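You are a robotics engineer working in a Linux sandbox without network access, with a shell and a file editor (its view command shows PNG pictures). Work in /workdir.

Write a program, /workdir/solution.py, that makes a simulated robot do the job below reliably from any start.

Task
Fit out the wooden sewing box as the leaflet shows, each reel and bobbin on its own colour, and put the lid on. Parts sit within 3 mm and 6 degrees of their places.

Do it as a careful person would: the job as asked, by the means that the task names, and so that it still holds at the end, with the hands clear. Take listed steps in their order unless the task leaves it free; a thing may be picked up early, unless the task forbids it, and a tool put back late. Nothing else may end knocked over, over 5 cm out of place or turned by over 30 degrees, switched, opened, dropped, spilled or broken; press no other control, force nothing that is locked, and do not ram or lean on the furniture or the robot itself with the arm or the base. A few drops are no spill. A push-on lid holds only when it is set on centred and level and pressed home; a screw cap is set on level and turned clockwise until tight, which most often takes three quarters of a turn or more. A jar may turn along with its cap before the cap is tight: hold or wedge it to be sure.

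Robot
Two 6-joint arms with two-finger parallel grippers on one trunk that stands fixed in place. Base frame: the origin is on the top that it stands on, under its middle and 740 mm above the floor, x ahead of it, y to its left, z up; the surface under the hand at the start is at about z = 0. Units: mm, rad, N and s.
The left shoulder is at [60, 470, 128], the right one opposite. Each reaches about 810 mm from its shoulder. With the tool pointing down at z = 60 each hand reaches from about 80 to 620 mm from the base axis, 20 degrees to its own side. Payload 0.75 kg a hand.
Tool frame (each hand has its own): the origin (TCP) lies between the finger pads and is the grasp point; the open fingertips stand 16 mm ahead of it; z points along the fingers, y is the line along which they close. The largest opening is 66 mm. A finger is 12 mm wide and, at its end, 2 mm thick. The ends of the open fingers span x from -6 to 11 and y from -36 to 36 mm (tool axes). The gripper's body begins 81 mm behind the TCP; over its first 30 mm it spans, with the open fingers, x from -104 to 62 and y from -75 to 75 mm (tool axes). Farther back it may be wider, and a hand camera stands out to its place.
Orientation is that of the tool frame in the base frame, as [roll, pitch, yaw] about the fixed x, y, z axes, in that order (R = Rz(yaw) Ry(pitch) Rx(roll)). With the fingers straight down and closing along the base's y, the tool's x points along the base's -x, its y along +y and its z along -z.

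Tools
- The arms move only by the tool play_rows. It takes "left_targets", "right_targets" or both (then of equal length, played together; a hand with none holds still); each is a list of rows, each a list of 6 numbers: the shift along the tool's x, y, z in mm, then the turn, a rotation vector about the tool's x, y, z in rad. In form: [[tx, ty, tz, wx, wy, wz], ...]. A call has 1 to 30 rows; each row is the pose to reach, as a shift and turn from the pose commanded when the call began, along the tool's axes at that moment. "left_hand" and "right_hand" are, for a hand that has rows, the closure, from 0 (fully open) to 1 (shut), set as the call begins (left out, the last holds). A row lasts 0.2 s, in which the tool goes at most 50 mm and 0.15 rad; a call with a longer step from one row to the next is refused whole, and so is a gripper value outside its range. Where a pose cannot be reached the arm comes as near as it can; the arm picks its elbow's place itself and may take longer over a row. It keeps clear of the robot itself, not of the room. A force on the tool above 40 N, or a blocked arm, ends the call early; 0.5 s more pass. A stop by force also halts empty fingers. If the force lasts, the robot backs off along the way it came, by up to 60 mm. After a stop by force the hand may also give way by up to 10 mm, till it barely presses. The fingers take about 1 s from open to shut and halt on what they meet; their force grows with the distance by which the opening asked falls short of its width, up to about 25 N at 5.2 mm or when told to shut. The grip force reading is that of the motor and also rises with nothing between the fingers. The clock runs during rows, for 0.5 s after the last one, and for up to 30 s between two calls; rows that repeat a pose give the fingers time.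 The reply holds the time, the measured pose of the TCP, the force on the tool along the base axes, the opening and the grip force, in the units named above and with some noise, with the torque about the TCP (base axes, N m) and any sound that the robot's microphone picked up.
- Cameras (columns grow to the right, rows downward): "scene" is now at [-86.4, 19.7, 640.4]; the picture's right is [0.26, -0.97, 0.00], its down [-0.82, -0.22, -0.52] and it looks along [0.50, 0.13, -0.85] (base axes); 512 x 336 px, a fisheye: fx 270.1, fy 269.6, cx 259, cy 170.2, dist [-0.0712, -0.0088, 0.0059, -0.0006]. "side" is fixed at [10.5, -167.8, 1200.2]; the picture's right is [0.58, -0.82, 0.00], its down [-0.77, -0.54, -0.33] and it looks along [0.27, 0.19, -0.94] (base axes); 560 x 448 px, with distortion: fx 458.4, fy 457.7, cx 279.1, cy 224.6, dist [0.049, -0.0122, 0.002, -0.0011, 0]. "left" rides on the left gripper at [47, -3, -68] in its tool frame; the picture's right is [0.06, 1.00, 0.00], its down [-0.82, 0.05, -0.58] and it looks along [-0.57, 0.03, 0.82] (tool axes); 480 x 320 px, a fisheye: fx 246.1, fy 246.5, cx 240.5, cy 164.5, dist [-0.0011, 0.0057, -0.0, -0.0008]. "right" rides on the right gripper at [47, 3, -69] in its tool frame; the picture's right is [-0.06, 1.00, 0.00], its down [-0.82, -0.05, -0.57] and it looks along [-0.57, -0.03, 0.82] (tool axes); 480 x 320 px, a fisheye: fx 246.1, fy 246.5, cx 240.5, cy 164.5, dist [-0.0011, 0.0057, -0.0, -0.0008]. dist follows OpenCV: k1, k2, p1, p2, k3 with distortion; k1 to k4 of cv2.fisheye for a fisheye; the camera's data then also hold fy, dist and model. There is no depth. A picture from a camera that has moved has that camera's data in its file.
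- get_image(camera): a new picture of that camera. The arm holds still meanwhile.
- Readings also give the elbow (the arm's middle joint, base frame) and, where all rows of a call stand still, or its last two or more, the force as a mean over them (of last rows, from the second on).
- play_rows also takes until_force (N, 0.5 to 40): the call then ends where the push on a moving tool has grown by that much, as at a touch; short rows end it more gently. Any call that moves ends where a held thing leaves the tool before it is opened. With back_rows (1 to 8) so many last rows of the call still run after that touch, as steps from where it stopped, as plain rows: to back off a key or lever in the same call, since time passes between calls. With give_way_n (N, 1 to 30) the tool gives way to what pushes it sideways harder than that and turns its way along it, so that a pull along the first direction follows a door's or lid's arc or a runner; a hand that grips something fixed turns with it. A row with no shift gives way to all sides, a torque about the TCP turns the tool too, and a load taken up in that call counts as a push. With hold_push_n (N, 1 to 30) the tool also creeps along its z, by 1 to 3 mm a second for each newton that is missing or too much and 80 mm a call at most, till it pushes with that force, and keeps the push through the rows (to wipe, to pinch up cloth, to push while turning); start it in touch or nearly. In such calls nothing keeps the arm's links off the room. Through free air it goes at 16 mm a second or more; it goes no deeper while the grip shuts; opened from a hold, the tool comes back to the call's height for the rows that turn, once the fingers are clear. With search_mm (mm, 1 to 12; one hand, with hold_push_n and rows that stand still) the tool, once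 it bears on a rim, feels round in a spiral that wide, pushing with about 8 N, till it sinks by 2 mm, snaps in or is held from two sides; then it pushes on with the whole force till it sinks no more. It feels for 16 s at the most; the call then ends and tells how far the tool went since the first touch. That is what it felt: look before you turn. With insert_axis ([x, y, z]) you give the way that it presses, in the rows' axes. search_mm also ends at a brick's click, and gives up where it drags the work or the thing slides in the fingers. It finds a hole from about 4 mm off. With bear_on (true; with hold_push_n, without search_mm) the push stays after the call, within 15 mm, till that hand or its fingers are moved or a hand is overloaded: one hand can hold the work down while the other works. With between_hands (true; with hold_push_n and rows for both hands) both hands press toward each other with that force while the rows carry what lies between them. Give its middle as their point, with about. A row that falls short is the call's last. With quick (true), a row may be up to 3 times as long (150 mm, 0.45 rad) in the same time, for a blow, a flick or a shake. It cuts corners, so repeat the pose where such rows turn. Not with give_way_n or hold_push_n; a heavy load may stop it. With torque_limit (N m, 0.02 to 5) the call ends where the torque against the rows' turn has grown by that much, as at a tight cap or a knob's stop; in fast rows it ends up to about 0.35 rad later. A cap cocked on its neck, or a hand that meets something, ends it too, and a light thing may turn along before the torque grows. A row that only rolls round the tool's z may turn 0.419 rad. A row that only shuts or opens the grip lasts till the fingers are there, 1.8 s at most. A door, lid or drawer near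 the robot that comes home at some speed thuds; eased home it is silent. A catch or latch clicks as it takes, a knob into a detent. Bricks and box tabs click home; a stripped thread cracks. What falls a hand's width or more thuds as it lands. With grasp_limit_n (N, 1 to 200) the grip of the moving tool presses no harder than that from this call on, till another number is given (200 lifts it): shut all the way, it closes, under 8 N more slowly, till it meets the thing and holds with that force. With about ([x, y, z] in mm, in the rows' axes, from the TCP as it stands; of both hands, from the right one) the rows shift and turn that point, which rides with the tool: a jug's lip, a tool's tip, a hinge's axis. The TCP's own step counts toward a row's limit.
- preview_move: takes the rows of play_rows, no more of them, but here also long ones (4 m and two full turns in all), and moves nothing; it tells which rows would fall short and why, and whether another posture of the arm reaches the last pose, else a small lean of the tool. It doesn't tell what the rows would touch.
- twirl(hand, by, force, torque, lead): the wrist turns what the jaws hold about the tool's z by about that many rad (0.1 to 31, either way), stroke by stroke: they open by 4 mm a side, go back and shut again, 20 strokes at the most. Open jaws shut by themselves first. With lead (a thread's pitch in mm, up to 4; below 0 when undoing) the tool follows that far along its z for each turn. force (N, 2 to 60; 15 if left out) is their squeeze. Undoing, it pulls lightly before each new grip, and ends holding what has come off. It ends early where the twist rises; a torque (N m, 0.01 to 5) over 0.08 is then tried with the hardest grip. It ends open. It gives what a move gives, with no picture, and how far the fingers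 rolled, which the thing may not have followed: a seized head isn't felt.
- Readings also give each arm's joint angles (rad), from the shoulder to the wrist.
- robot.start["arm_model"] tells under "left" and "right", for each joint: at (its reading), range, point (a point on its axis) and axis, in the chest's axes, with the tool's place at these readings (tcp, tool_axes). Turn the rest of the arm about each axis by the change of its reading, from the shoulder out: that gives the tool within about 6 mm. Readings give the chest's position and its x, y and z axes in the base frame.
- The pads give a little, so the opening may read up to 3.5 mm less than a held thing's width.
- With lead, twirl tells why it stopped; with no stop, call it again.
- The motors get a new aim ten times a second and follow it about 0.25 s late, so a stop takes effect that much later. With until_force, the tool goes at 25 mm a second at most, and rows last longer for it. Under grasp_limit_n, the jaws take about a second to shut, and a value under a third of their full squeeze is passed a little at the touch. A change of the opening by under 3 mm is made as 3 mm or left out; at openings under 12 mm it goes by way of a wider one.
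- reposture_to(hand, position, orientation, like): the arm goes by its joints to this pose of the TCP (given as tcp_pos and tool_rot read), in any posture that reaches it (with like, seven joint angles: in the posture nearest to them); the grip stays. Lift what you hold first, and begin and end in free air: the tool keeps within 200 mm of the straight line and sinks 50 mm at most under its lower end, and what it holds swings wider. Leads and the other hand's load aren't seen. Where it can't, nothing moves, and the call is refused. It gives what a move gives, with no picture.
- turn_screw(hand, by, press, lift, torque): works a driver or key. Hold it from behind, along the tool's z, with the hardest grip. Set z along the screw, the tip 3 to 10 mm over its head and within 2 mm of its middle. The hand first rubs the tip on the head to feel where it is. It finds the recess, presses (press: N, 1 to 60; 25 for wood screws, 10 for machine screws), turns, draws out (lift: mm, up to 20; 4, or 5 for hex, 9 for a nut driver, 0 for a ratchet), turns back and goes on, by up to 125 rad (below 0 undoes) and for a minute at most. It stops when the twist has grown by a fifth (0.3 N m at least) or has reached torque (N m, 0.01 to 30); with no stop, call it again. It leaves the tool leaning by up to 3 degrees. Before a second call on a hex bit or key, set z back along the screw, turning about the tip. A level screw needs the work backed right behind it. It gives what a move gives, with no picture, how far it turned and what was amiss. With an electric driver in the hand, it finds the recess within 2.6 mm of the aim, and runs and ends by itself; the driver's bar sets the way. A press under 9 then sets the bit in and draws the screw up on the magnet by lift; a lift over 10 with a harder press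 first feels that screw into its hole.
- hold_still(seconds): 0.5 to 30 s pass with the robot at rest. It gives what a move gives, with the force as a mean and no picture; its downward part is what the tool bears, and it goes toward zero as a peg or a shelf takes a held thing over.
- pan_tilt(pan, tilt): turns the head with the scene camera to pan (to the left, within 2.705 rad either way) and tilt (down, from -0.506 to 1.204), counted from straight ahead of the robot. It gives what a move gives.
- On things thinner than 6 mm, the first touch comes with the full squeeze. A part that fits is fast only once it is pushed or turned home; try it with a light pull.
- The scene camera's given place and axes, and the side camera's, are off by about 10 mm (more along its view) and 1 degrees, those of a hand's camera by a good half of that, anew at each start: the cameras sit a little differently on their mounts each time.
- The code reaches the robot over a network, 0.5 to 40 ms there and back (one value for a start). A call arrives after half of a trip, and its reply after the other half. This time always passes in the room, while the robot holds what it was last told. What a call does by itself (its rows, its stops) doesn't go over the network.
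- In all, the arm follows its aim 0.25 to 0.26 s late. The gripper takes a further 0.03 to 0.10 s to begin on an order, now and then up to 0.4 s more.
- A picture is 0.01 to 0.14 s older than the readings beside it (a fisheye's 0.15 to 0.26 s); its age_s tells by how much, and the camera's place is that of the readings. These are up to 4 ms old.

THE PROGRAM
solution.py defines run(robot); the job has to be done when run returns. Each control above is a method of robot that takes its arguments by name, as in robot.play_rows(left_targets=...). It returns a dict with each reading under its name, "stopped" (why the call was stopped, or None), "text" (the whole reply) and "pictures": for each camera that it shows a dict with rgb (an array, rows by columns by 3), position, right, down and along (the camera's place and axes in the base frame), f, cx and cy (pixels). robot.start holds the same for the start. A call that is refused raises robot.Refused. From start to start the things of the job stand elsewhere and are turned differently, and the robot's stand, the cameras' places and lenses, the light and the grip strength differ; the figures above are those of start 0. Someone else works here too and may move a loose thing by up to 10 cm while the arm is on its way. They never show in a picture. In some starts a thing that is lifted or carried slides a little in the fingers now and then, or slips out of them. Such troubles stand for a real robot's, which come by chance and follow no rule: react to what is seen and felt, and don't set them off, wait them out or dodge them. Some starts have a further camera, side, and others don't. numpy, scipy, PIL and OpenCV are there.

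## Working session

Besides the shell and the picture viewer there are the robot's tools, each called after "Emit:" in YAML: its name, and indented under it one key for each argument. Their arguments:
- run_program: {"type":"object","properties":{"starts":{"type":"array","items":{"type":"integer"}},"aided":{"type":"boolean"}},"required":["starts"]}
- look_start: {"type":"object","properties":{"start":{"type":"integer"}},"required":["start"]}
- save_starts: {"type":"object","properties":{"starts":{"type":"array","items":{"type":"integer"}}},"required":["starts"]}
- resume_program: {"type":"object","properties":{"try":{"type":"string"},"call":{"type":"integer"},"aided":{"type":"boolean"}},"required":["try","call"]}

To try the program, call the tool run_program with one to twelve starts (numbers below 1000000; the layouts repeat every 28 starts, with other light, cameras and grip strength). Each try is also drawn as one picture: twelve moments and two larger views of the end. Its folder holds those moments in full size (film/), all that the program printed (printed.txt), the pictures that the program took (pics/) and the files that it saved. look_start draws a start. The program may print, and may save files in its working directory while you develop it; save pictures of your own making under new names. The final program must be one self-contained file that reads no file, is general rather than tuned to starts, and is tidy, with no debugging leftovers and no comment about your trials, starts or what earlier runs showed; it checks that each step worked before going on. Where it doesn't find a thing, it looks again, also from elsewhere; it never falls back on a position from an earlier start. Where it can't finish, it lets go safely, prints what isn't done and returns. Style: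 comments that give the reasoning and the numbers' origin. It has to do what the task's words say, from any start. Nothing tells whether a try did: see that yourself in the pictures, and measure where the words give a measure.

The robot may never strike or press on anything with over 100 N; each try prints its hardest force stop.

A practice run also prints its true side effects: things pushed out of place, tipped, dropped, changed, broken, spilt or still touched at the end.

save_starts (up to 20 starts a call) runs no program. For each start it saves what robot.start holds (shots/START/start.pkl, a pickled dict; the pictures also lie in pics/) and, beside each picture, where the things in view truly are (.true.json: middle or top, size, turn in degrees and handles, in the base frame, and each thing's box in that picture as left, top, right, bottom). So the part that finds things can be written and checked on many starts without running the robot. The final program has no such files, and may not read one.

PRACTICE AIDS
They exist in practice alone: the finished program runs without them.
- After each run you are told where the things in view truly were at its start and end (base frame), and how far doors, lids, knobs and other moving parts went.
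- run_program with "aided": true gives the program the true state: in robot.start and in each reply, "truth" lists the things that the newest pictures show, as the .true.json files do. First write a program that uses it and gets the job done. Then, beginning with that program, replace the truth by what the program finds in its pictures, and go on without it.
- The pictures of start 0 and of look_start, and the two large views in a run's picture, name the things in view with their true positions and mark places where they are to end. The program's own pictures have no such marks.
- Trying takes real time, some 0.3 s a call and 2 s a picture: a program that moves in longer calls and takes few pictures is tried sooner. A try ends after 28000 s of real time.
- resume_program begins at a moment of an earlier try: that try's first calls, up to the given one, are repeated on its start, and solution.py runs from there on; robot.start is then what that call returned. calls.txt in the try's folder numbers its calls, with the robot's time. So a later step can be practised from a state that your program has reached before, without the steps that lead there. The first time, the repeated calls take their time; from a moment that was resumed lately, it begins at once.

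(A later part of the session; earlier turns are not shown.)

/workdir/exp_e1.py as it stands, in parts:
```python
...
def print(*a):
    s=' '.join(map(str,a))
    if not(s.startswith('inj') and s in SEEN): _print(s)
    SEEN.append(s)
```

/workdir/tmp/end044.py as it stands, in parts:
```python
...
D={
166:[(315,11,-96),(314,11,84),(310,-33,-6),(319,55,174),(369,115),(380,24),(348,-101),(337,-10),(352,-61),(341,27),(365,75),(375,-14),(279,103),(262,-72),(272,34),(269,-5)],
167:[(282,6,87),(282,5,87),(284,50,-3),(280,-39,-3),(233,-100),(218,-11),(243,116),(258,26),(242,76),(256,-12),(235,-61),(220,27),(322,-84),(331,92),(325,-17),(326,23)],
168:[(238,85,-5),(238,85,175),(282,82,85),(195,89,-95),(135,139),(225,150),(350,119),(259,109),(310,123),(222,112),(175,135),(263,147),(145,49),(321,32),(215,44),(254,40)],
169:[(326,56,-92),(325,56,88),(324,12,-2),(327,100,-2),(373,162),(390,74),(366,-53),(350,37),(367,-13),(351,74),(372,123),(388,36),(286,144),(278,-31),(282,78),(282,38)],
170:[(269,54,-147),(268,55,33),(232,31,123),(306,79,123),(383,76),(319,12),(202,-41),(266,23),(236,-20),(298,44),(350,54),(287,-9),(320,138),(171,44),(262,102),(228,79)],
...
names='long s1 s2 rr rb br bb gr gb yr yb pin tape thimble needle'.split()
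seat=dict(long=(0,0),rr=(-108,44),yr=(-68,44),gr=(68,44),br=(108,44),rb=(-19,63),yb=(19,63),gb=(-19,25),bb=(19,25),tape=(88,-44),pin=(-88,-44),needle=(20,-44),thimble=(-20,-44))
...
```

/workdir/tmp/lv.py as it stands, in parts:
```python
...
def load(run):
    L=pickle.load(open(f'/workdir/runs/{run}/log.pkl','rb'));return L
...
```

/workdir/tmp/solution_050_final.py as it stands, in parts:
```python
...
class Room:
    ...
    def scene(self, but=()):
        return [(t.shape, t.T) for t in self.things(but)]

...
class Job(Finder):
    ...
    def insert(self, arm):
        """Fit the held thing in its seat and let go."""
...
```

View /workdir/tmp/end_050.png

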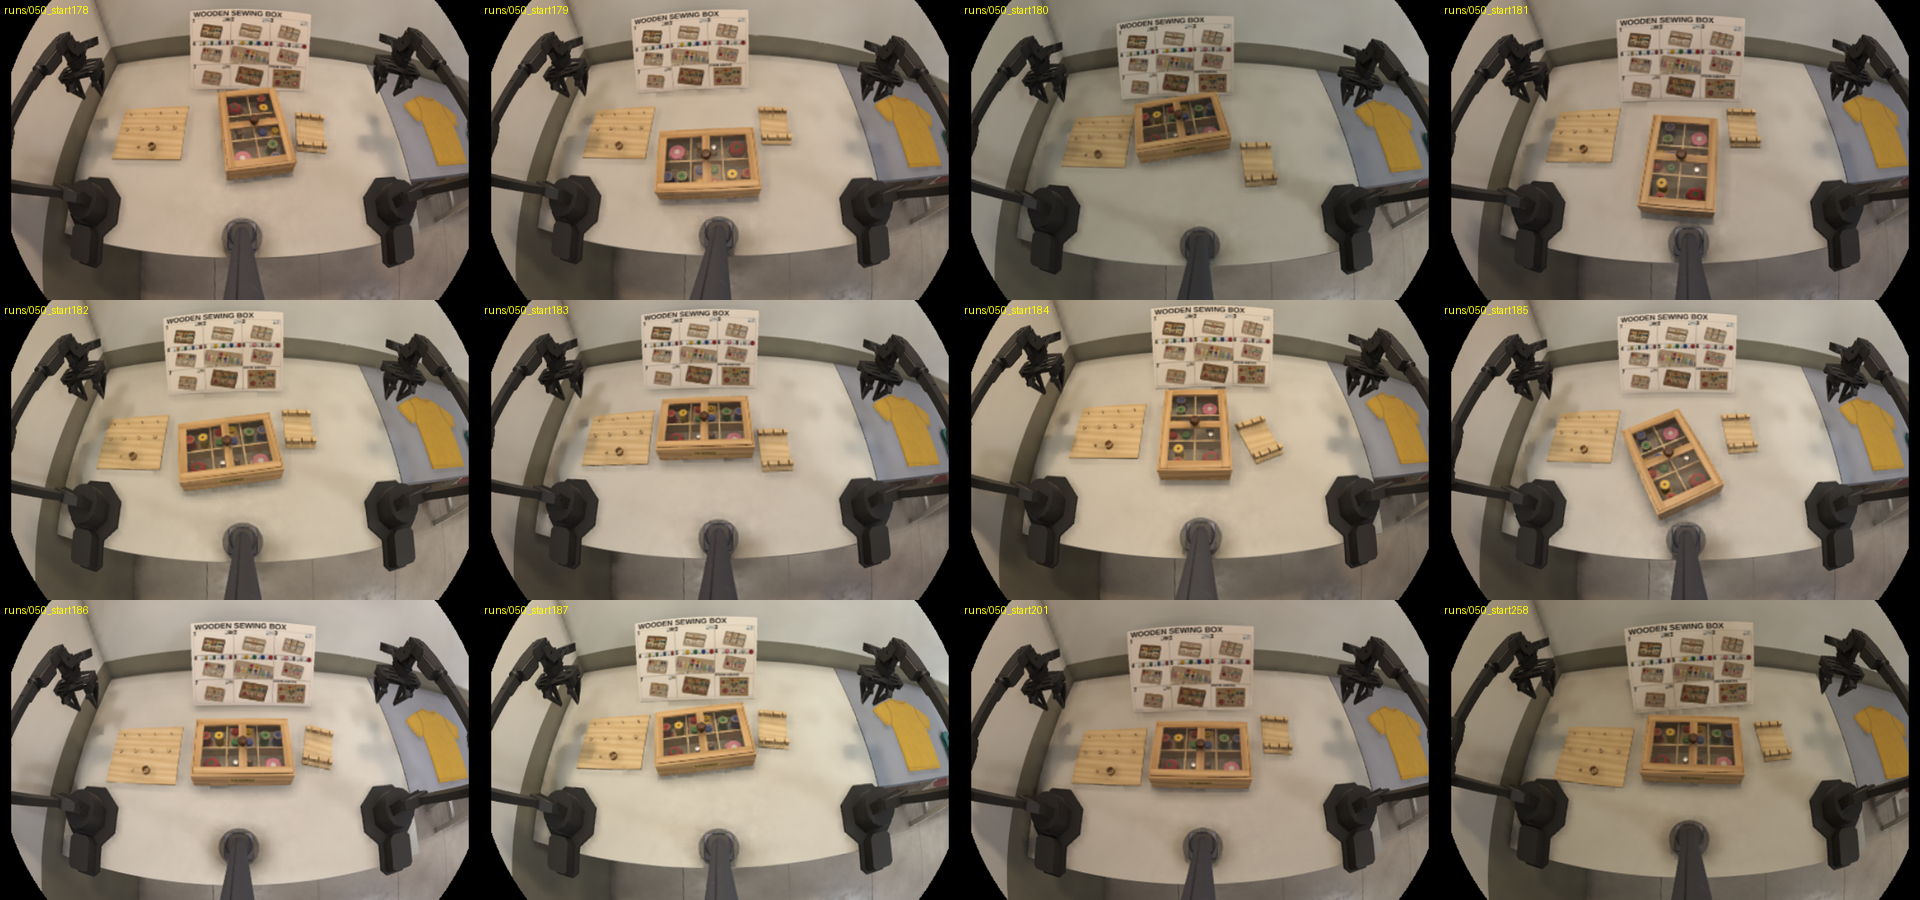

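```bash
cd /workdir && sed -n 80,165p src/e_things.py && sed -n 140,400p src/l_job.py
```

```text
    clear: a score above which a picture surely shows it."""

    def __init__(self, width, height, colour, holds, gate, free, drop, half_length=0.0):
        super().__init__()
        self.width, self.height, self.holds, self.half_length = width, height, holds, half_length
        self.colour, self.gate, self.free, self.clear = colour, gate, free, 0.75
        self.round, self.flat, self.flips, self.topples = not half_length, width < 10, False, 90 * DEG
        # The poses, in its seat's axes, in which it may be let go. A wide part leaves the fingers
        # little room: if need be it is let go higher, or leaning.
        self.leaves = [pose(UP * drop)] + [pose(UP * (drop + 4), rot(np.array(w) * 5 * DEG)) for w in (
            (0, 0, 0), (1, 1, 0), (1, -1, 0), (-1, 1, 0), (-1, -1, 0)) if width > 40]
        if self.round:
            self.post(0, 0, (0, height), width / 2)

    def outline(self, profile, colour, shade=0.6):
        return self.turned(0, 0, profile, colour, shade)


def reel_shape(colour):
    s = Part(28, 44, colour, [(0, 35), (0, 27)], gate=33.5, free=29, drop=3)
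    s.flips = True
    for z, k in ((0, 1), (44, -1)):
        s.outline([(3.25, z), (4.4, z)], WOOD).outline([(4.4, z), (11.3, z)], colour)
        s.outline([(11.3, z), (13.9, z + k * 0.5), (13.9, z + k * 3.05), (12.95, z + k * 3.05)], WOOD, 0.7)
    return s.outline([(3.25, 0), (3.25, 44)], DIM).outline([(12.95, 3.05), (12.95, 40.95)], colour, 0.5)


def bobbin_shape(colour):
    s = Part(20.4, 12, colour, [(0, 10)], gate=13.8, free=9.5, drop=3)
    s.flips = True
    s.outline([(2.9, 12), (10.15, 12), (10.15, 11), (9.65, 11), (9.65, 1), (10.15, 1)], colour, 0.6)
    return s.outline([(10.15, 1), (10.15, 0), (2.9, 0)], colour, 0.4).outline([(2.9, 0), (2.9, 12)], DIM)


def tape_shape():
    s = Part(48.5, 21, (215, 125, 136), [(0, 18.5)], gate=8.1, free=14, drop=5.5)
    s.outline([(0, 0), (22, 0), (24.25, 1.7), (24.25, 17.1), (20.8, 20.5), (7.7, 20.5)], s.colour, 0.7)
    return s.outline([(7.7, 20.5), (7.7, 21), (0, 21)], (215, 205, 185))


def needle_case_shape():
    s = Part(17.5, 50.5, (95, 68, 45), [(0, 40), (0, 31)], gate=20, free=15, drop=3)
    s.dull = True
    s.outline([(0, 0), (7.3, 0), (8.6, 1.5), (8.6, 31), (8.75, 31)], s.colour, 0.7)
    s.outline([(8.75, 31), (8.75, 34)], BRASS, 0.8)
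    return s.outline([(8.75, 34), (8.75, 45.8), (7.3, 49), (0, 50.5)], s.colour, 0.7)


def thimble_shape():
    s = Part(18, 22, (195, 185, 168), [(0, 14)], gate=17, free=12, drop=2)
    s.shiny, s.topples, s.clear = True, 96 * DEG, 0.62
    s.outline([(8.3, 0), (9.6, 0), (9.5, 2), (6.5, 20.8), (0, 22)], s.colour, 0.58)
    return s.outline([(8.3, 0), (5.5, 20), (0, 20)], (50, 46, 42))


def pincushion_shape():
    s = Part(48.6, 34.5, (145, 47, 44), [(0, 19.5), (0, 24)], gate=8.1, free=14, drop=5)
    s.outline([(0, 0), (12, 0), (17.5, 2.5), (21, 5.5), (23, 9), (24.3, 14), (24.3, 18), (23.6, 22), (22, 27),
               (19.5, 30), (16.5, 32), (12, 33.7), (7.1, 34.5)], s.colour, 0.8)
    return s.outline([(7.1, 34.5), (0, 34.5)], (65, 90, 58))


def divider_shape(half_length, notches, notched_above):
    holds = [(x, 36.5) for x in (0, -20, 20, -35, 35, -55, 55, -66, 66) if not notched_above or abs(abs(x) - 44) > 15]
    colour = (185, 150, 100)
    s = Part(4, 44, colour, holds, gate=51.8, free=50.3, drop=0, half_length=half_length)
    whole, cut = ((0, 22), (22, 44)) if notched_above else ((22, 44), (0, 22))
    s.block((-half_length, half_length), (-2, 2), whole, colour, 0.55)
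    ends = [-half_length, *[x + k * 2.3 for x in notches for k in (-1, 1)], half_length]
    for x in zip(ends[::2], ends[1::2]):
        s.block(x, (-2, 2), cut, colour, 0.55)
    return s.solid((-half_length, half_length), (-2, 2), (0, 44))


def lid_shape():
    colour = (200, 150, 90)
    s = Part(28, 36, colour, [(0, 26)], gate=5.6, free=4.1, drop=0, half_length=134)
    for k in (-1, 1):
        s.block((-134, 134), sorted((k * 69.9, k * 89.8)), (0, 7), colour, 0.5)
        s.block(sorted((k * 114, k * 134)), (-69.9, 69.9), (0, 7), colour, 0.5)
    s.block((-11, 11), (-69.9, 69.9), (0, 7), colour, 0.5).solid((-134, 134), (-90, 90), (0, 7)).post(0, 0, (0, 37), 14)
    return s.outline([(7, 7), (7, 13.2), (12.4, 19), (14.1, 24), (13.9, 29), (11.2, 34.2), (0, 36)], (75, 45, 28), 0.8)


BOX, RACK, BOARD, LEAFLET, LID = box_shape(), rack_shape(), board_shape(), leaflet_shape(), lid_shape()
LONG_DIVIDER, SHORT_DIVIDER = divider_shape(133.8, (-44, 44), True), divider_shape(89.8, (0,), False)
                return
            arm.come_down(raised(start, 20))
            arm.creep(np.eye(4), start, 2)

    def let_go(self, arm, opening, seated=False):
        self.carry(arm)
        arm.grip(opening)
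        if arm.held:
            arm.held.seated, arm.held = seated, None
        self.rise(arm, 3)

    def post_helper(self, arm):
        """Bring the other hand's camera to where it sees the held thing from the side, and the box with it."""
        helper, part, seat = arm.mate, arm.held.shape, self.rig.box() @ arm.held.seat
        toward, lens = bearing(helper.side, seat[:3, 3]), self.lens[helper.side]
        options = np.array(list(itertools.product(toward + np.arange(-6, 7) * 0.25, np.array([50, 60, 68]) * DEG,
                                                  (230, 270, 320), (70, 95, 120))))
        poses = np.array([camera_pose(np.r_[seat[:2, 3], z], *option) for *option, z in options])
        outline = outline_balls(part)[:, :3]
        P = np.vstack([apply(raised(seat, part.gate + 11), outline), apply(raised(seat, 15), outline)])
        shown = np.array([lens.sees(lens.pixels(apply(inv(T @ self.rig.mount(helper.side)), P))).mean() for T in poses])
        azimuth, slant, distance, _ = options.T
        # Best is a low, near view square to the thing's length that shows it both above the box and in it.
        cost = 3 * np.cos(azimuth - heading(seat)) ** 2 + abs(azimuth - toward) / 2 + distance / 100 - 2 * slant
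        poses = poses[np.argsort(cost - 8 * shown)]
        for _ in range(3):
            view = self.go_and_look(helper, poses, 25)
            note("helper", view and view.box_fit and view.box_fit.share)
            if view is None or view.box_fit:
                break
            poses = poses[norm(poses[:, :3, 3] - helper.tool[:3, 3], axis=1) > 50]
        return helper if view and view.box_fit else None

    def respin(self, arm, goals, onto):
        """Choose among goals for the held thing as it now sits in the fingers, and a turn about its axis.

        Returns the goal's index; the thing's axes are turned to suit."""
        thing, part = arm.held, arm.held.shape
        spins = np.array([flat_pose(0, 0, 0, a) for a in np.arange(0, 6.28, np.pi / 12 if part.round else np.pi)])
        cost = np.array([leave_costs(self.room, arm.side, goal @ spins @ inv(arm.hold), thing, goal, onto,
                                     arm.plan.span, lenient=True) for goal in goals])
        note("spin", cost[0, 0], cost.min(1))
        cost[:, 0] -= 3
        if not np.isfinite(cost.min()):
            raise Trouble("there is no room for the hand as it holds the " + thing.name)
        i, k = np.unravel_index(cost.argmin(), cost.shape)
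        arm.hold, arm.first_hold = arm.hold @ inv(spins[k]), arm.first_hold @ inv(spins[k])
        return i

    def arrive(self, arm):
        """Carry the held thing to above its seat, and make sure that the box is still there.

        Returns the arm that watches, if any, and where the thing is to be let go."""
        thing = arm.held
        for attempt in range(3):
            self.rise(arm)
            self.park(arm.mate)
            goals = seat_goals(self.room, thing)
            choice = self.respin(arm, goals, "seat")
            self.travel(arm, above(goals[choice] @ inv(arm.hold), goals[choice]))
            view = self.measure_load(arm)[0]
            helper = None if thing.shape.round else self.post_helper(arm)
            fits = [v.box_fit for v in (self.measure_load(arm, helper) if helper else [view]) if v.box_fit]
            note("arrive", [(f.count, round(f.share, 2)) for f in fits])
            # Through the lid's glass the box is dim, so there it will also do that both cameras find it.
            plain = any(fit.share > (0.58 if thing.shape is LID else 0.66) - 0.1 * attempt for fit in fits)
            if plain or thing.shape is LID and len(fits) > 1:
                return helper, thing.shape.leaves[choice]
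            self.find_box_again()
        raise Trouble("the box is not where it should be")

    def height(self, arm):
        """How far the held thing is above its seat."""
        self.carry(arm)
        off = inv(self.rig.box() @ arm.held.seat) @ arm.held.T
        note("off", off[:3, 3], rotvec(off) / DEG, arm.force)
        return rise_of(arm.held.shape, off)

    def downhill(self, arm):
        """If a divider or the lid has tipped with one end on the box's rim: the way from that end to the other."""
        part, seat = arm.held.shape, self.rig.box() @ arm.held.seat
        off = inv(seat) @ arm.held.T
        ends = off[2, :2] * part.solids[0][3:5]
        return seat[:3, :2] @ (-np.sign(ends) * (np.abs(ends) > 1.5) * (seat[2, 3] + rise_of(part, off) > RIM - 2))

    def centre(self, arm, goal):
        """Steer the held thing, at the height that it has, to within 0.8 mm of a goal. Returns the miss."""
        for strides in range(9):
            miss = gap(goal, arm.tool @ arm.hold)
            if norm(miss[:2]) < 0.8 or strides == 8:
                note("centre", strides, miss[:3])
                return norm(miss[:2])
            arm.creep(arm.hold, raised(goal, -miss[2]))

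    def press_home(self, arm, helper, at):
        """Lower a divider that is in its slots, or the lid, till it bears on its seat. Returns whether it does."""
        height = self.height(arm)
        for sway in (0, 0.6, 1.2, 1.8):
            # Halfway down, the notches of two dividers meet: that takes short strides again.
            if height > 30 and not sway:
                arm.creep(arm.hold, at(27), 3)
            if height < 15 or arm.creep(arm.hold, at(min(height, 22) - 7), 1, sway):
                arm.creep(arm.hold, at(-3), 2.5 - sway, sway)
            self.measure_load(arm, helper)
            height = self.height(arm)
            # Caught on the rim, a corner of the lid is 5.6 mm high: half of that tells the two cases apart.
            if height < (3 if arm.held.shape is LID else 2):
                return True
            if height > arm.held.shape.free:
                break
            arm.come_down(at(height) @ inv(arm.hold))
        return False

    def insert(self, arm):
        """Fit the held thing in its seat and let go."""
        thing, part = arm.held, arm.held.shape
        helper, leave = self.arrive(arm)

        def at(height):
            return shifted(self.rig.box() @ thing.seat @ pose(UP * height, leave[:3, :3]), doubt)

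        # What one picture tells least is how far off a small thing is: each attempt allows for another error.
        sight = unit(thing.middle - (arm.tool @ CAMERA[arm.side])[:3, 3]) * (1, 1, 0) * (part.round and part.width < 40)
        # A long thing tips in the fingers if one end is caught, so it is tried less far past its gate.
        end, bite, aside = leave[2, 3], 9 if part.round else 5, np.zeros(3)
        for attempt in range(6 if part.round else 10):
            doubt = sight * (0, 3, -3, 5.5, 0, -5.5)[attempt % 6] + aside
            if slack(arm.side, arm.joints(at(end) @ inv(arm.hold))) < -0.015:
                raise Trouble("the seat is out of reach as the hand holds the " + thing.name)
            arm.come_down(at(max(part.gate, end) + (8 if part.round else 11)) @ inv(arm.hold))
            self.measure_load(arm, helper)
            note("over", self.height(arm))
            arm.creep(arm.hold, at(max(part.gate - bite, end)), 1, min(0.4 * attempt, 1.0 if part.round else 1.5))
            if not part.round:
                self.measure_load(arm, helper)
            if self.height(arm) > part.free:
                # It has under 1 mm of play, so the next attempt aims 0.5 mm away from an end that was caught.
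                aside = aside if part.round else np.clip(aside + 0.5 * self.downhill(arm), -1, 1)
                continue
            if part.flat:
                # Inside the slots it is aimed at their middle: an end that rubs stays behind, and it jams.
                doubt = np.zeros(3)
                arm.creep(arm.hold, at(part.gate - 13), 2)
                self.measure_load(arm, helper)
                if self.height(arm) > part.free - 3:
                    continue
            if part.round and end < part.gate - bite:
                arm.creep(arm.hold, at(end), 3)
                if self.height(arm) > part.free - 2.5:
                    continue
            # Nothing guides a wide part as it falls the last few mm: off centre it lands on its ring.
            if part.width > 40 and self.centre(arm, at(end)) > 1.4 + 0.3 * attempt:
                continue
            if part.round or self.press_home(arm, helper, at):
                note("attempts", attempt + 1)
                return self.let_go(arm, opening_to_leave(part.width) + 10 * (part is LID), True)
        raise Trouble("the " + thing.name + " would not go in")

    def rested(self, arm, goal):
        """A pose on the table for the held thing, raised by as much as the fingertips stand out under it."""
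        balls = hand_balls(arm.plan.span + 12)
        return raised(goal, max(1 - (apply(goal @ inv(arm.hold), balls[:, :3])[:, 2] - balls[:, 3]).min(), 0))

    def set_down(self, arm, goal):
        """Stand or lay the held thing on the table; going 3 mm too low makes sure that it is down."""
        thing = arm.held
        if lean(goal) < 0.1:
            self.respin(arm, [self.rested(arm, goal)], "table")
        self.travel(arm, above(goal @ inv(arm.hold), goal))
        self.measure_load(arm)
        end = self.rested(arm, goal)
        if not arm.reaches(end @ inv(arm.hold)):
            raise Trouble("the hand would come too near to the robot")
        arm.come_down(raised(end, 12) @ inv(arm.hold))
        arm.creep(arm.hold, raised(end, -3), 2)
        self.let_go(arm, arm.plan.span + 12)
        thing.T, thing.score = goal, 0.7
        self.notice(self.look(arm))

    def hand_over(self, giver, goal):
        """Pass the held thing to the other hand."""
        thing, taker = giver.held, giver.mate
        self.park(taker)
        self.travel(giver, goal @ inv(giver.hold))
        self.measure_load(giver)
        for _ in range(3):
            self.carry(giver)
            seats = seat_goals(self.room, thing)
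            options = plans(self.room, thing, thing.T, seats, "seat", [taker.side], [self.figure(giver)])
            if options and self.approach(taker, thing, options[0]):
                break
        else:
            raise Trouble("the other hand can't take the " + thing.name)
        self.grasp(taker, thing)
        giver.grip(opening_to_take(self.room, giver.plan.span))
        giver.held = None
        giver.line(giver.tool @ pose((0, 0, -50)), 20)
        self.park(giver)
        self.measure_load(taker, fresh=True)

    def deliver(self, arm):
        """Bring the held thing where the arm's plan wants it."""
        thing, plan = arm.held, arm.plan
        if plan.onto == "table":
            return self.set_down(arm, plan.goal)
        if plan.onto == "hand":
            self.hand_over(arm, plan.goal)
            return self.deliver(arm.mate)
        self.insert(arm)
        self.inspect(thing, [self.look(arm)])

    def sits(self, thing, views):
        """Whether these views together show a thing in its seat: True, False, or None if they leave it open."""
        part, seat = thing.shape, self.rig.box() @ thing.seat
        prior = information((3, 3, 1.5), 0.08 if part.round else 0.02)
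        fit = max((self.fit(thing, views, raised(seat, dz), prior, (4, 3, 2)) for dz in (0, 4, 8)),
                  key=lambda f: f.share - 0.01 * (f.T[2, 3] - seat[2, 3]))
        exact = self.fit(thing, views, seat, information(0.3, 0.005), (3, 2))
        off = inv(seat) @ fit.T
        aside = norm(apply(off, UP * part.height / 2)[:2])
        note("sits", thing.name, len(views), fit.count, fit.share, exact.share, aside, rise_of(part, off), lean(off) / DEG)
        # Edges alone won't do: the bare post has the thimble's, and the yellow bobbin has few on its yellow spot.
        there = not part.round or any(presence(v, part, seat, self.backdrop(v, [thing])[0]) > 1 / 3 for v in views)
        note("there", there)
        # Just inside the task's 3 mm and 6 degrees. But a small part can neither hang nor lean halfway down its
        # peg or socket, and the thimble's lower rim is so faint that even two views may put it 7 mm high.
        small = part.round and part.width < 40
        low = rise_of(part, off) < (7.5 if small and len(views) > 1 else 2.5)
        within = aside < 2.8 and low and (small or lean(off) < 5.5 * DEG)
        if there and within and fit.count > 20 and fit.share > 0.45:
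            return True
        elsewhere = fit.share > max(0.45, exact.share + 0.12) or exact.share < 0.2 and thing.name != "yellow bobbin"
        return False if fit.count > 60 and (elsewhere or not there) else None

    def inspect(self, thing, first):
        """Make sure that a thing sits, with up to four views. One that doesn't counts as loose again."""
        part, views, verdict = thing.shape, [], None
        more = self.close_views(apply(self.rig.box() @ thing.seat, UP * part.height), 200 + part.half_length / 2, 30)
        for count, view in enumerate(itertools.chain(first, more), 1):
            if view.box_seen is not None:
                views.append(view)
            for seen in views:
                seen.T = self.rig.box() @ inv(seen.box_seen)
            scene = self.room.scene([thing])
            views = [v for v in views if self.in_view(v, part, self.rig.box() @ thing.seat, scene + v.others) > 0.2]
            # A wide part has play in its ring, and one view can't tell its height from its place.
            if count >= len(first) and len(views) > (part.width > 40):
                verdict = self.sits(thing, views)
            if verdict or len(views) > 3:
                break
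        if verdict is False:
            thing.seated, thing.T, thing.score = False, self.rig.box() @ thing.seat, 0.0

    def put_aside(self, arm):
        """Change the arm's plan: the held thing goes onto the table, to be taken anew."""
        thing, plan, feet = arm.held, arm.plan, [(self.room.feet, np.eye(4))]
        # A divider that is held by its edges can only be laid flat.
        rests = LYING_DIVIDER if thing.shape.flat and plan.span > 10 else [np.eye(4)]
        outline, yaws = outline_balls(thing.shape), heading(thing.taken_at) + np.arange(12) * np.pi / 6
        places = [*free_spots(self.room, thing, [arm.side], 8), thing.taken_at[:2, 3]]
        # On its edge a divider may fall to either side, and then needs room for the fingers beside it.
```

```bash
cd /workdir && cat > tmp/pin1.py <<'EOF'
import sys; sys.path.insert(0,'tmp')
import numpy as np, io, contextlib
with contextlib.redirect_stdout(io.StringIO()):
    from end050 import D
from end044 import names, seat
yaw={230:-145,201:70,258:-143,178:-24,179:-31,180:111,181:-75,182:-163,183:-53,184:-9,185:-167,186:-163,187:87}
def R(a): a=np.radians(a); return np.array([[np.cos(a),-np.sin(a)],[np.sin(a),np.cos(a)]])
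for s,v in D.items():
    P=np.array([p[:2] for p in v[1:]],float)
    idx=[i for i,k in enumerate(names) if k in('rr','yr','gr','br','rb','yb','gb','bb')]
    A=np.array([seat[names[i]] for i in idx]+[(0,0)]*3,float);B=np.vstack([P[idx]]+[v[0][:2]]*3)
    a,b=A-A.mean(0),B-B.mean(0)
    ang=np.degrees(np.arctan2((a[:,0]*b[:,1]-a[:,1]*b[:,0]).sum(),(a*b).sum()))
    t=B.mean(0)-R(ang)@A.mean(0)
    o=P[11]-(R(ang)@seat['pin']+t); ot=P[12]-(R(ang)@seat['tape']+t)
    print(s,'world',o.round(1),'box',(R(ang).T@o).round(1),'own',(R(yaw[s]).T@o).round(1),'|%.1f|'%np.hypot(*o),' tape box',(R(ang).T@ot).round(1))
EOF
python tmp/pin1.py; ls runs/050_start178; ls shots | head -3; python - <<'EOF'
import json,glob
f=sorted(glob.glob('/workdir/shots/*/pics/*scene.true.json'))[:3]
for x in f:
    d=json.load(open(x))
    for t in (d if isinstance(d,list) else d.get('things',d)):
        if 'pincushion' in str(t): print(t)
EOF
```

```text
230 world [ 0.4 -1.3] box [1.3 0.4] own [0.4 1.3] |1.4|  tape box [0.3 0.1]
201 world [ 1.5 -1.5] box [1.5 1.5] own [-0.9 -1.9] |2.1|  tape box [-0.4 -0.8]
258 world [-0.7 -0. ] box [ 0.  -0.7] own [ 0.6 -0.4] |0.7|  tape box [ 0.1 -0.6]
178 world [1.7 2.4] box [-2.  -2.1] own [0.6 2.9] |2.9|  tape box [ 0.9 -0.4]
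179 world [0.5 0.3] box [ 0.3 -0.5] own [0.3 0.5] |0.6|  tape box [1.6 1. ]
180 world [ 0.1 -1.8] box [ 1.8 -0.2] own [-1.7  0.5] |1.8|  tape box [0.7 0.1]
181 world [-0.3 -1.6] box [-0.2 -1.6] own [ 1.4 -0.7] |1.6|  tape box [ 0.5 -1.1]
182 world [-1.6  1.3] box [-1.6 -1.4] own [ 1.1 -1.7] |2.1|  tape box [-0.3  0.7]
183 world [ 1.5 -0.7] box [0.8 1.5] own [1.5 0.8] |1.7|  tape box [ 0.8 -0.4]
184 world [-1.4  0.3] box [-1.4  0.4] own [-1.4  0.1] |1.4|  tape box [ 0.6 -0.5]
185 world [-0.7 -1. ] box [-1.1 -0.6] own [0.9 0.8] |1.2|  tape box [0.5 0.8]
186 world [1.1 0.2] box [-0.2  1.1] own [-1.1  0.1] |1.1|  tape box [ 0.8 -0.3]
187 world [ 2.1 -1.7] box [2.  1.9] own [-1.6 -2.2] |2.7|  tape box [0.4 1.5]
calls.txt
film
film.png
pics
printed.txt
solution.py
0
1
10
{'name': 'pincushion', 'centre': [282.0, 443.0, 26.0], 'size': [49.0, 49.0, 35.0], 'yaw': -90.0, 'tilt': 0, 'foot_top_z': [8.0, 43.0], 'box': [154, 137, 170, 153]}
{'name': 'pincushion', 'centre': [222.0, 400.0, 22.0], 'size': [49.0, 49.0, 35.0], 'yaw': 59.0, 'tilt': 15, 'foot_top_z': [-4.0, 47.0], 'box': [86, 161, 102, 179]}
{'name': 'pincushion', 'centre': [118.0, 219.0, 18.0], 'size': [49.0, 49.0, 35.0], 'yaw': 105.0, 'tilt': 0, 'foot_top_z': [0.0, 35.0], 'box': [159, 270, 181, 291]}
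```

```bash
cd /workdir && cat tmp/lv.py; cat devhead.py | head -80; head -5 runs/050_start178/calls.txt; ls runs/050_start178/pics | head; ls runs/050_start178/pics | wc -l; ls -d runs/* | wc -l; ls runs/*/log.pkl | wc -l; ls runs/*/log.pkl | tail -40 | tr '\n' ' '
```

```text
from dev import *
def load(run):
    L=pickle.load(open(f'/workdir/runs/{run}/log.pkl','rb'));return L
def logview(e,x=None):
    rig=Rig();rig.x=e['x'] if x is None else x
    p=dict(e['pic'])
    if p['rgb'].ndim<3: p['rgb']=cv2.imdecode(p['rgb'],1)
    a=Arm.__new__(Arm);a.rig=rig;a.side=e['side'];a.tweak=e.get('tweak',np.eye(4));a.width=e['width'];a.q=e['q'];a.rested=3;a.robot=Fake({});a.robot.pics={a.side:p};v=a.look();v.rig=rig;v.arm=a;a.q=e['q'];return v
def logroom(e):
    rig=Rig();rig.x=e['x'];room=Room(rig)
    for t,(n,T) in zip((room.rack,room.board,room.leaflet,*room.kit),e['things']): t.T=T
    return room
def crop(v,scene,p,h=56,s=3,sp=2,others=[]):
    im=overlay(v,scene,s,spacing=sp,others=others);uv=(v.project(np.array(p,float))+.5)*s
    return cv2.getRectSubPix(im,(2*h*s,2*h*s),tuple(map(float,uv)))[::-1,::-1]
import pickle,time,sys
import numpy as np
np.set_printoptions(suppress=True,linewidth=200,precision=1)
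LOG=[];TAG=[''];NOTES=[]
def note(*a):
    s=' '.join('%.2f'%x if isinstance(x,(float,np.floating)) else str(x).replace('np.float64','') for x in a);NOTES.append('%3d '%len(LOG)+s)
1 0.8 s reposture_to
2 2.7 s play_rows
3 2.7 s get_image
4 3.5 s reposture_to
5 5.3 s play_rows
000_left.json
000_left.png
000_right.json
000_right.png
000_scene.json
000_scene.png
000_side.json
000_side.png
003_left.json
003_left.png
448
212
181
runs/037_start98/log.pkl runs/037_start99/log.pkl runs/038_start107/log.pkl runs/038_start111/log.pkl runs/038_start113/log.pkl runs/038_start115/log.pkl runs/038_start116/log.pkl runs/038_start117/log.pkl runs/038_start118/log.pkl runs/038_start119/log.pkl runs/038_start122/log.pkl runs/038_start4/log.pkl runs/038_start98/log.pkl runs/038_start99/log.pkl runs/039_start107/log.pkl runs/039_start113/log.pkl runs/039_start115/log.pkl runs/039_start120/log.pkl runs/039_start121/log.pkl runs/039_start122/log.pkl runs/039_start4/log.pkl runs/039_start96/log.pkl runs/041_start152/log.pkl runs/042_start153/log.pkl runs/042_start154/log.pkl runs/042_start155/log.pkl runs/042_start156/log.pkl runs/042_start157/log.pkl runs/042_start158/log.pkl runs/042_start159/log.pkl runs/042_start160/log.pkl runs/042_start161/log.pkl runs/042_start162/log.pkl runs/042_start163/log.pkl runs/042_start164/log.pkl runs/045_start173/log.pkl runs/045_start174/log.pkl runs/046_start174/log.pkl runs/047_start174/log.pkl runs/048_start202/log.pkl 
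```

```bash
cd /workdir && cat devtail.py; grep -n "pincushion" -A14 runs/042_start160/notes.txt | head -90
```

```text
_look=Arm.look
def look_logged(a):
    real=a.robot
    class F:
        def get_image(s,camera): s.o=real.get_image(camera=camera);return s.o
        def play_rows(s,**k): return real.play_rows(**k)
    f=a.robot=F()
    try: v=_look(a)
    finally: a.robot=real
    p=dict(f.o['pictures'][a.side]);p['rgb']=cv2.imencode('.jpg',p['rgb'],[1,97,cv2.IMWRITE_JPEG_SAMPLING_FACTOR,cv2.IMWRITE_JPEG_SAMPLING_FACTOR_444])[1]
    J=JOB[0]
    LOG.append(dict(side=a.side,pic=p,tag=TAG[0],q=a.q,aim=a.aim,width=a.width,x=a.rig.x.copy(),tweak=a.tweak,force=a.force,truth=f.o.get('truth'),hold=a.hold,held=a.held and a.held.name,
        things=[(t.name,t.T) for t in (J.room.rack,J.room.board,J.room.leaflet,*J.room.kit)],seated=[t.seated for t in J.room.kit],walls={k:w.T for k,w in J.room.walls.items()},other=(a.mate.q,a.mate.width)));return v
Arm.look=look_logged;JOB=[]
_hv=Finder.head_view
HEAD=[]
def hv(s):
    v=_hv(s);HEAD.append(copy.copy(v));HEAD[-1].smooth=HEAD[-1].others=None;HEAD[-1]=HEAD[-1].__dict__;return v
Finder.head_view=hv
_init=Worker.__init__
def init_logged(s,robot): _init(s,robot);JOB.append(s)
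Worker.__init__=init_logged
def from_truth(room,tr):
    by={t.name:t for t in room.kit}
    for t in tr:
        n=t['name'];c=np.array(t['centre'],float);yaw=t['yaw']*DEG
        if 'box' in n: room.rig.put_box(flat_pose(c[0],c[1],0,yaw),5);continue
        if n=='long divider':
            T=flat_pose(c[0],c[1],8,yaw);by[n].T=T;room.rack.T=T@flat_pose(0,32,-8)
            for th,y in zip(room.kit[1:3],(32,64)): th.T=T@flat_pose(0,y)
            continue
        if n=='short divider': continue
        th=by[n.replace(' cotton','').replace(' plastic','').replace('round ','').replace('silver ','')]
        R=rot((0,0,yaw+np.pi/2))@rot((0,t.get('tilt',0)*DEG,0));th.T=pose(c-R[:,2]*th.shape.height/2,R)
    a,b=by['red bobbin'].T[:3,3],by['blue bobbin'].T[:3,3];d=b-a;m=(a+b)/2
    room.board.T=flat_pose(m[0],m[1],0,np.arctan2(d[1],d[0])-np.pi/2)@flat_pose(-8,0)
_run=globals().get('run')
def run(robot):
    t0=time.process_time()
    try: (globals().get('run2') or _run)(robot)
    finally:
        pickle.dump(dict(log=LOG,head=HEAD,start=robot.start),open('log.pkl','wb'));open('notes.txt','w').write('\n'.join(NOTES)+'\n');print('cpu',round(time.process_time()-t0),'pictures',len(LOG))
51: 17 found pincushion 0.93 [533. 331.  17.] 0.01
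52- 17 found thimble 0.82 [446. 391.  11.] 0.01
53- 17 sweep left 221.00 0.46
54- 18 check tape measure 0.88 0.90
55- 18 sweep left 169.35 0.40
56- 19 check yellow reel 0.78 0.79
57- 19 check blue reel 0.87 0.76
58- 19 sweep left 149.72 0.35
59- 20 large leaflet 40 0.60 0.29 781 0.40 [-1.3 -3.8]
60- 20 large leaflet 125 0.60 0.27 781 0.40 [-1.3 -3.8]
61- 20 sweep left 125.61 0.32
62- 21 check yellow reel 0.78 0.81
63- 21 check blue reel 0.90 0.89
64- 21 check thimble 0.76 0.82
65: 21 check pincushion 0.88 0.93
66- 21 found blue bobbin 0.74 [303. 394.  21.] 0.01
67- 21 sweep left 102.07 0.29
68- 22 large rack 40 1.00 0.81 324 0.92 [-0.5 -0.5]
69- 22 large rack 40 1.00 0.74 314 0.74 [-0.8 -0.6]
70- 22 sweep right 90.15 0.25
71- 23 large lid 40 0.70 0.70 203 0.96 [-1.2  4.1]
72- 23 sweep right 104.89 0.20
73- 24 sweep right 68.89 0.17
74- 25 sweep right 53.77 0.16
75- 26 sweep left 46.48 0.14
76- 27 check yellow reel 0.85 0.83
77- 27 check green reel 0.85 0.89
78- 27 check red reel 0.93 0.90
79- 27 check yellow bobbin 0.85 0.84
--
296:119 check pincushion 0.85 0.90
297-119 refit blue bobbin 109 0.90 [-3.1  2.4 -0.7]
298-120 refit blue bobbin 98 0.93 [ 0.2 -0.3  0.2]
299-120 grasp [-0.   0.3 -0.7] 19.20
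300-121 load 60 0.45 0.45 [ 0.1  0.1  0.1  0.1 -0.6  0. ] w 19.20
301-121 spin 6.41 [6.4]
302-122 load 49 0.69 0.69 [ 0.  -0.  -0.1 -0.  -0.1 -0. ] w 19.20
303-122 arrive [(505, (0.86))]
304-123 load 42 0.52 0.52 [ 0.  -0.1 -0.1 -0.  -0.  -0. ] w 19.20
305-123 off [ 0.1 -0.  21. ] [ 0.2 -0.  -0. ] [ 0.  -0.9  3.3]
306-123 over 21.01
307-123 off [0.1 0.  4.8] [-0.  0. -0.] [-0.4 -1.4  1.4]
308-123 off [ 0.  -0.1  4. ] [-0.1  0.1 -0. ] [ 0.4 -1.5  2.7]
309-123 attempts 1
310-124 sits blue bobbin 1 62 0.74 0.73 0.96 0.13 1.92
--
362:146 check pincushion 0.84 0.90
363:147 check pincushion 0.84 0.90
364-147 study thimble [0.8 0.7 0.7] 0.01 [446.5 390.9   0.2]
365-147 == thimble left seat 1.15 [446.1 391.3   0.1] 0.01
366-148 refit thimble 95 0.86 [-0.1  0.4  0.3]
367-149 refit thimble 87 0.87 [-0.3 -0.5 -0.4]
368-149 grasp [ 0.2 -0.6 -1.2] 17.10
369-150 load 47 0.96 0.96 [-0.6 -0.   1.2  0.2  0.5 -0. ] w 17.10
370-150 spin 0.63 [0.6]
371-151 load 47 0.91 0.91 [ 0.2  0.1 -0.1  0.   0.1 -0. ] w 17.10
372-151 arrive [(448, (0.77))]
373-152 load 47 0.98 0.98 [ 0.1 -0.  -0.2 -0.   0.1  0. ] w 17.10
374-152 off [-0.8  0.2 24.7] [-0.1  0.  -0.1] [ 0.  -0.2  1.5]
375-152 over 24.69
376-152 off [ 0.1 -0.4  8.1] [-0.  -0.1  0.3] [ 1.  -0.7  2.5]
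377-152 off [-0.8  0.2  3. ] [ 0.   0.  -0.1] [ 1.2 -1.7  2.1]
--
383:157 study pincushion [0.9 0.9 0.9] 0.02 [532.5 329.8   1.9]
384:157 == pincushion left seat 10.09 [532.3 332.2   1.9] 0.00
385:158 refit pincushion 190 0.81 [ 1.5 -0.4 -1. ]
386:159 refit pincushion 188 0.66 [-0.1  0.1 -0.5]
387-159 grasp [ 0.9 -0.4 -0.6] 47.10
388-160 load 150 0.61 0.61 [ 0.2  0.1  0.  -0.  -1.1 -0. ] w 47.10
389-160 spin inf [20.4 24.3 24.4  inf 18.2  inf]
390-161 load 151 0.39 0.39 [-0.4  0.   0.4  0.2 -0.  -0. ] w 47.10
391-161 arrive [(312, (0.87))]
392-162 load 153 0.52 0.52 [ 0.3 -0.   0.5 -0.   0.1  0. ] w 47.10
393-162 off [ 1.3  1.4 14.6] [-5.   4.6  0.2] [-0.9  4.3  2.1]
394-162 over 14.64
395-162 off [-0.3 -1.  10.5] [-5.   5.2  0.1] [ 1.2 -2.3  2.6]
396-162 centre 2 [-0.  -0.8  1.2]
397-162 attempts 1
398:164 sits pincushion 2 382 0.66 0.52 2.04 -1.76 2.48
399-164 there True
400-166 sits long divider 2 312 0.69 0.68 0.68 0.52 0.12
401-166 there True
402-166 sits short divider 2 154 0.78 0.79 0.86 -1.18 0.28
403-166 there True
404-166 sits short divider 2 180 0.62 0.49 0.30 -0.47 0.28
405-166 there True
406-166 sits yellow reel 2 247 0.77 0.72 0.73 0.36 1.81
407-166 there True
408-166 sits green reel 2 287 0.50 0.46 0.33 0.52 0.54
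409-166 there True
```

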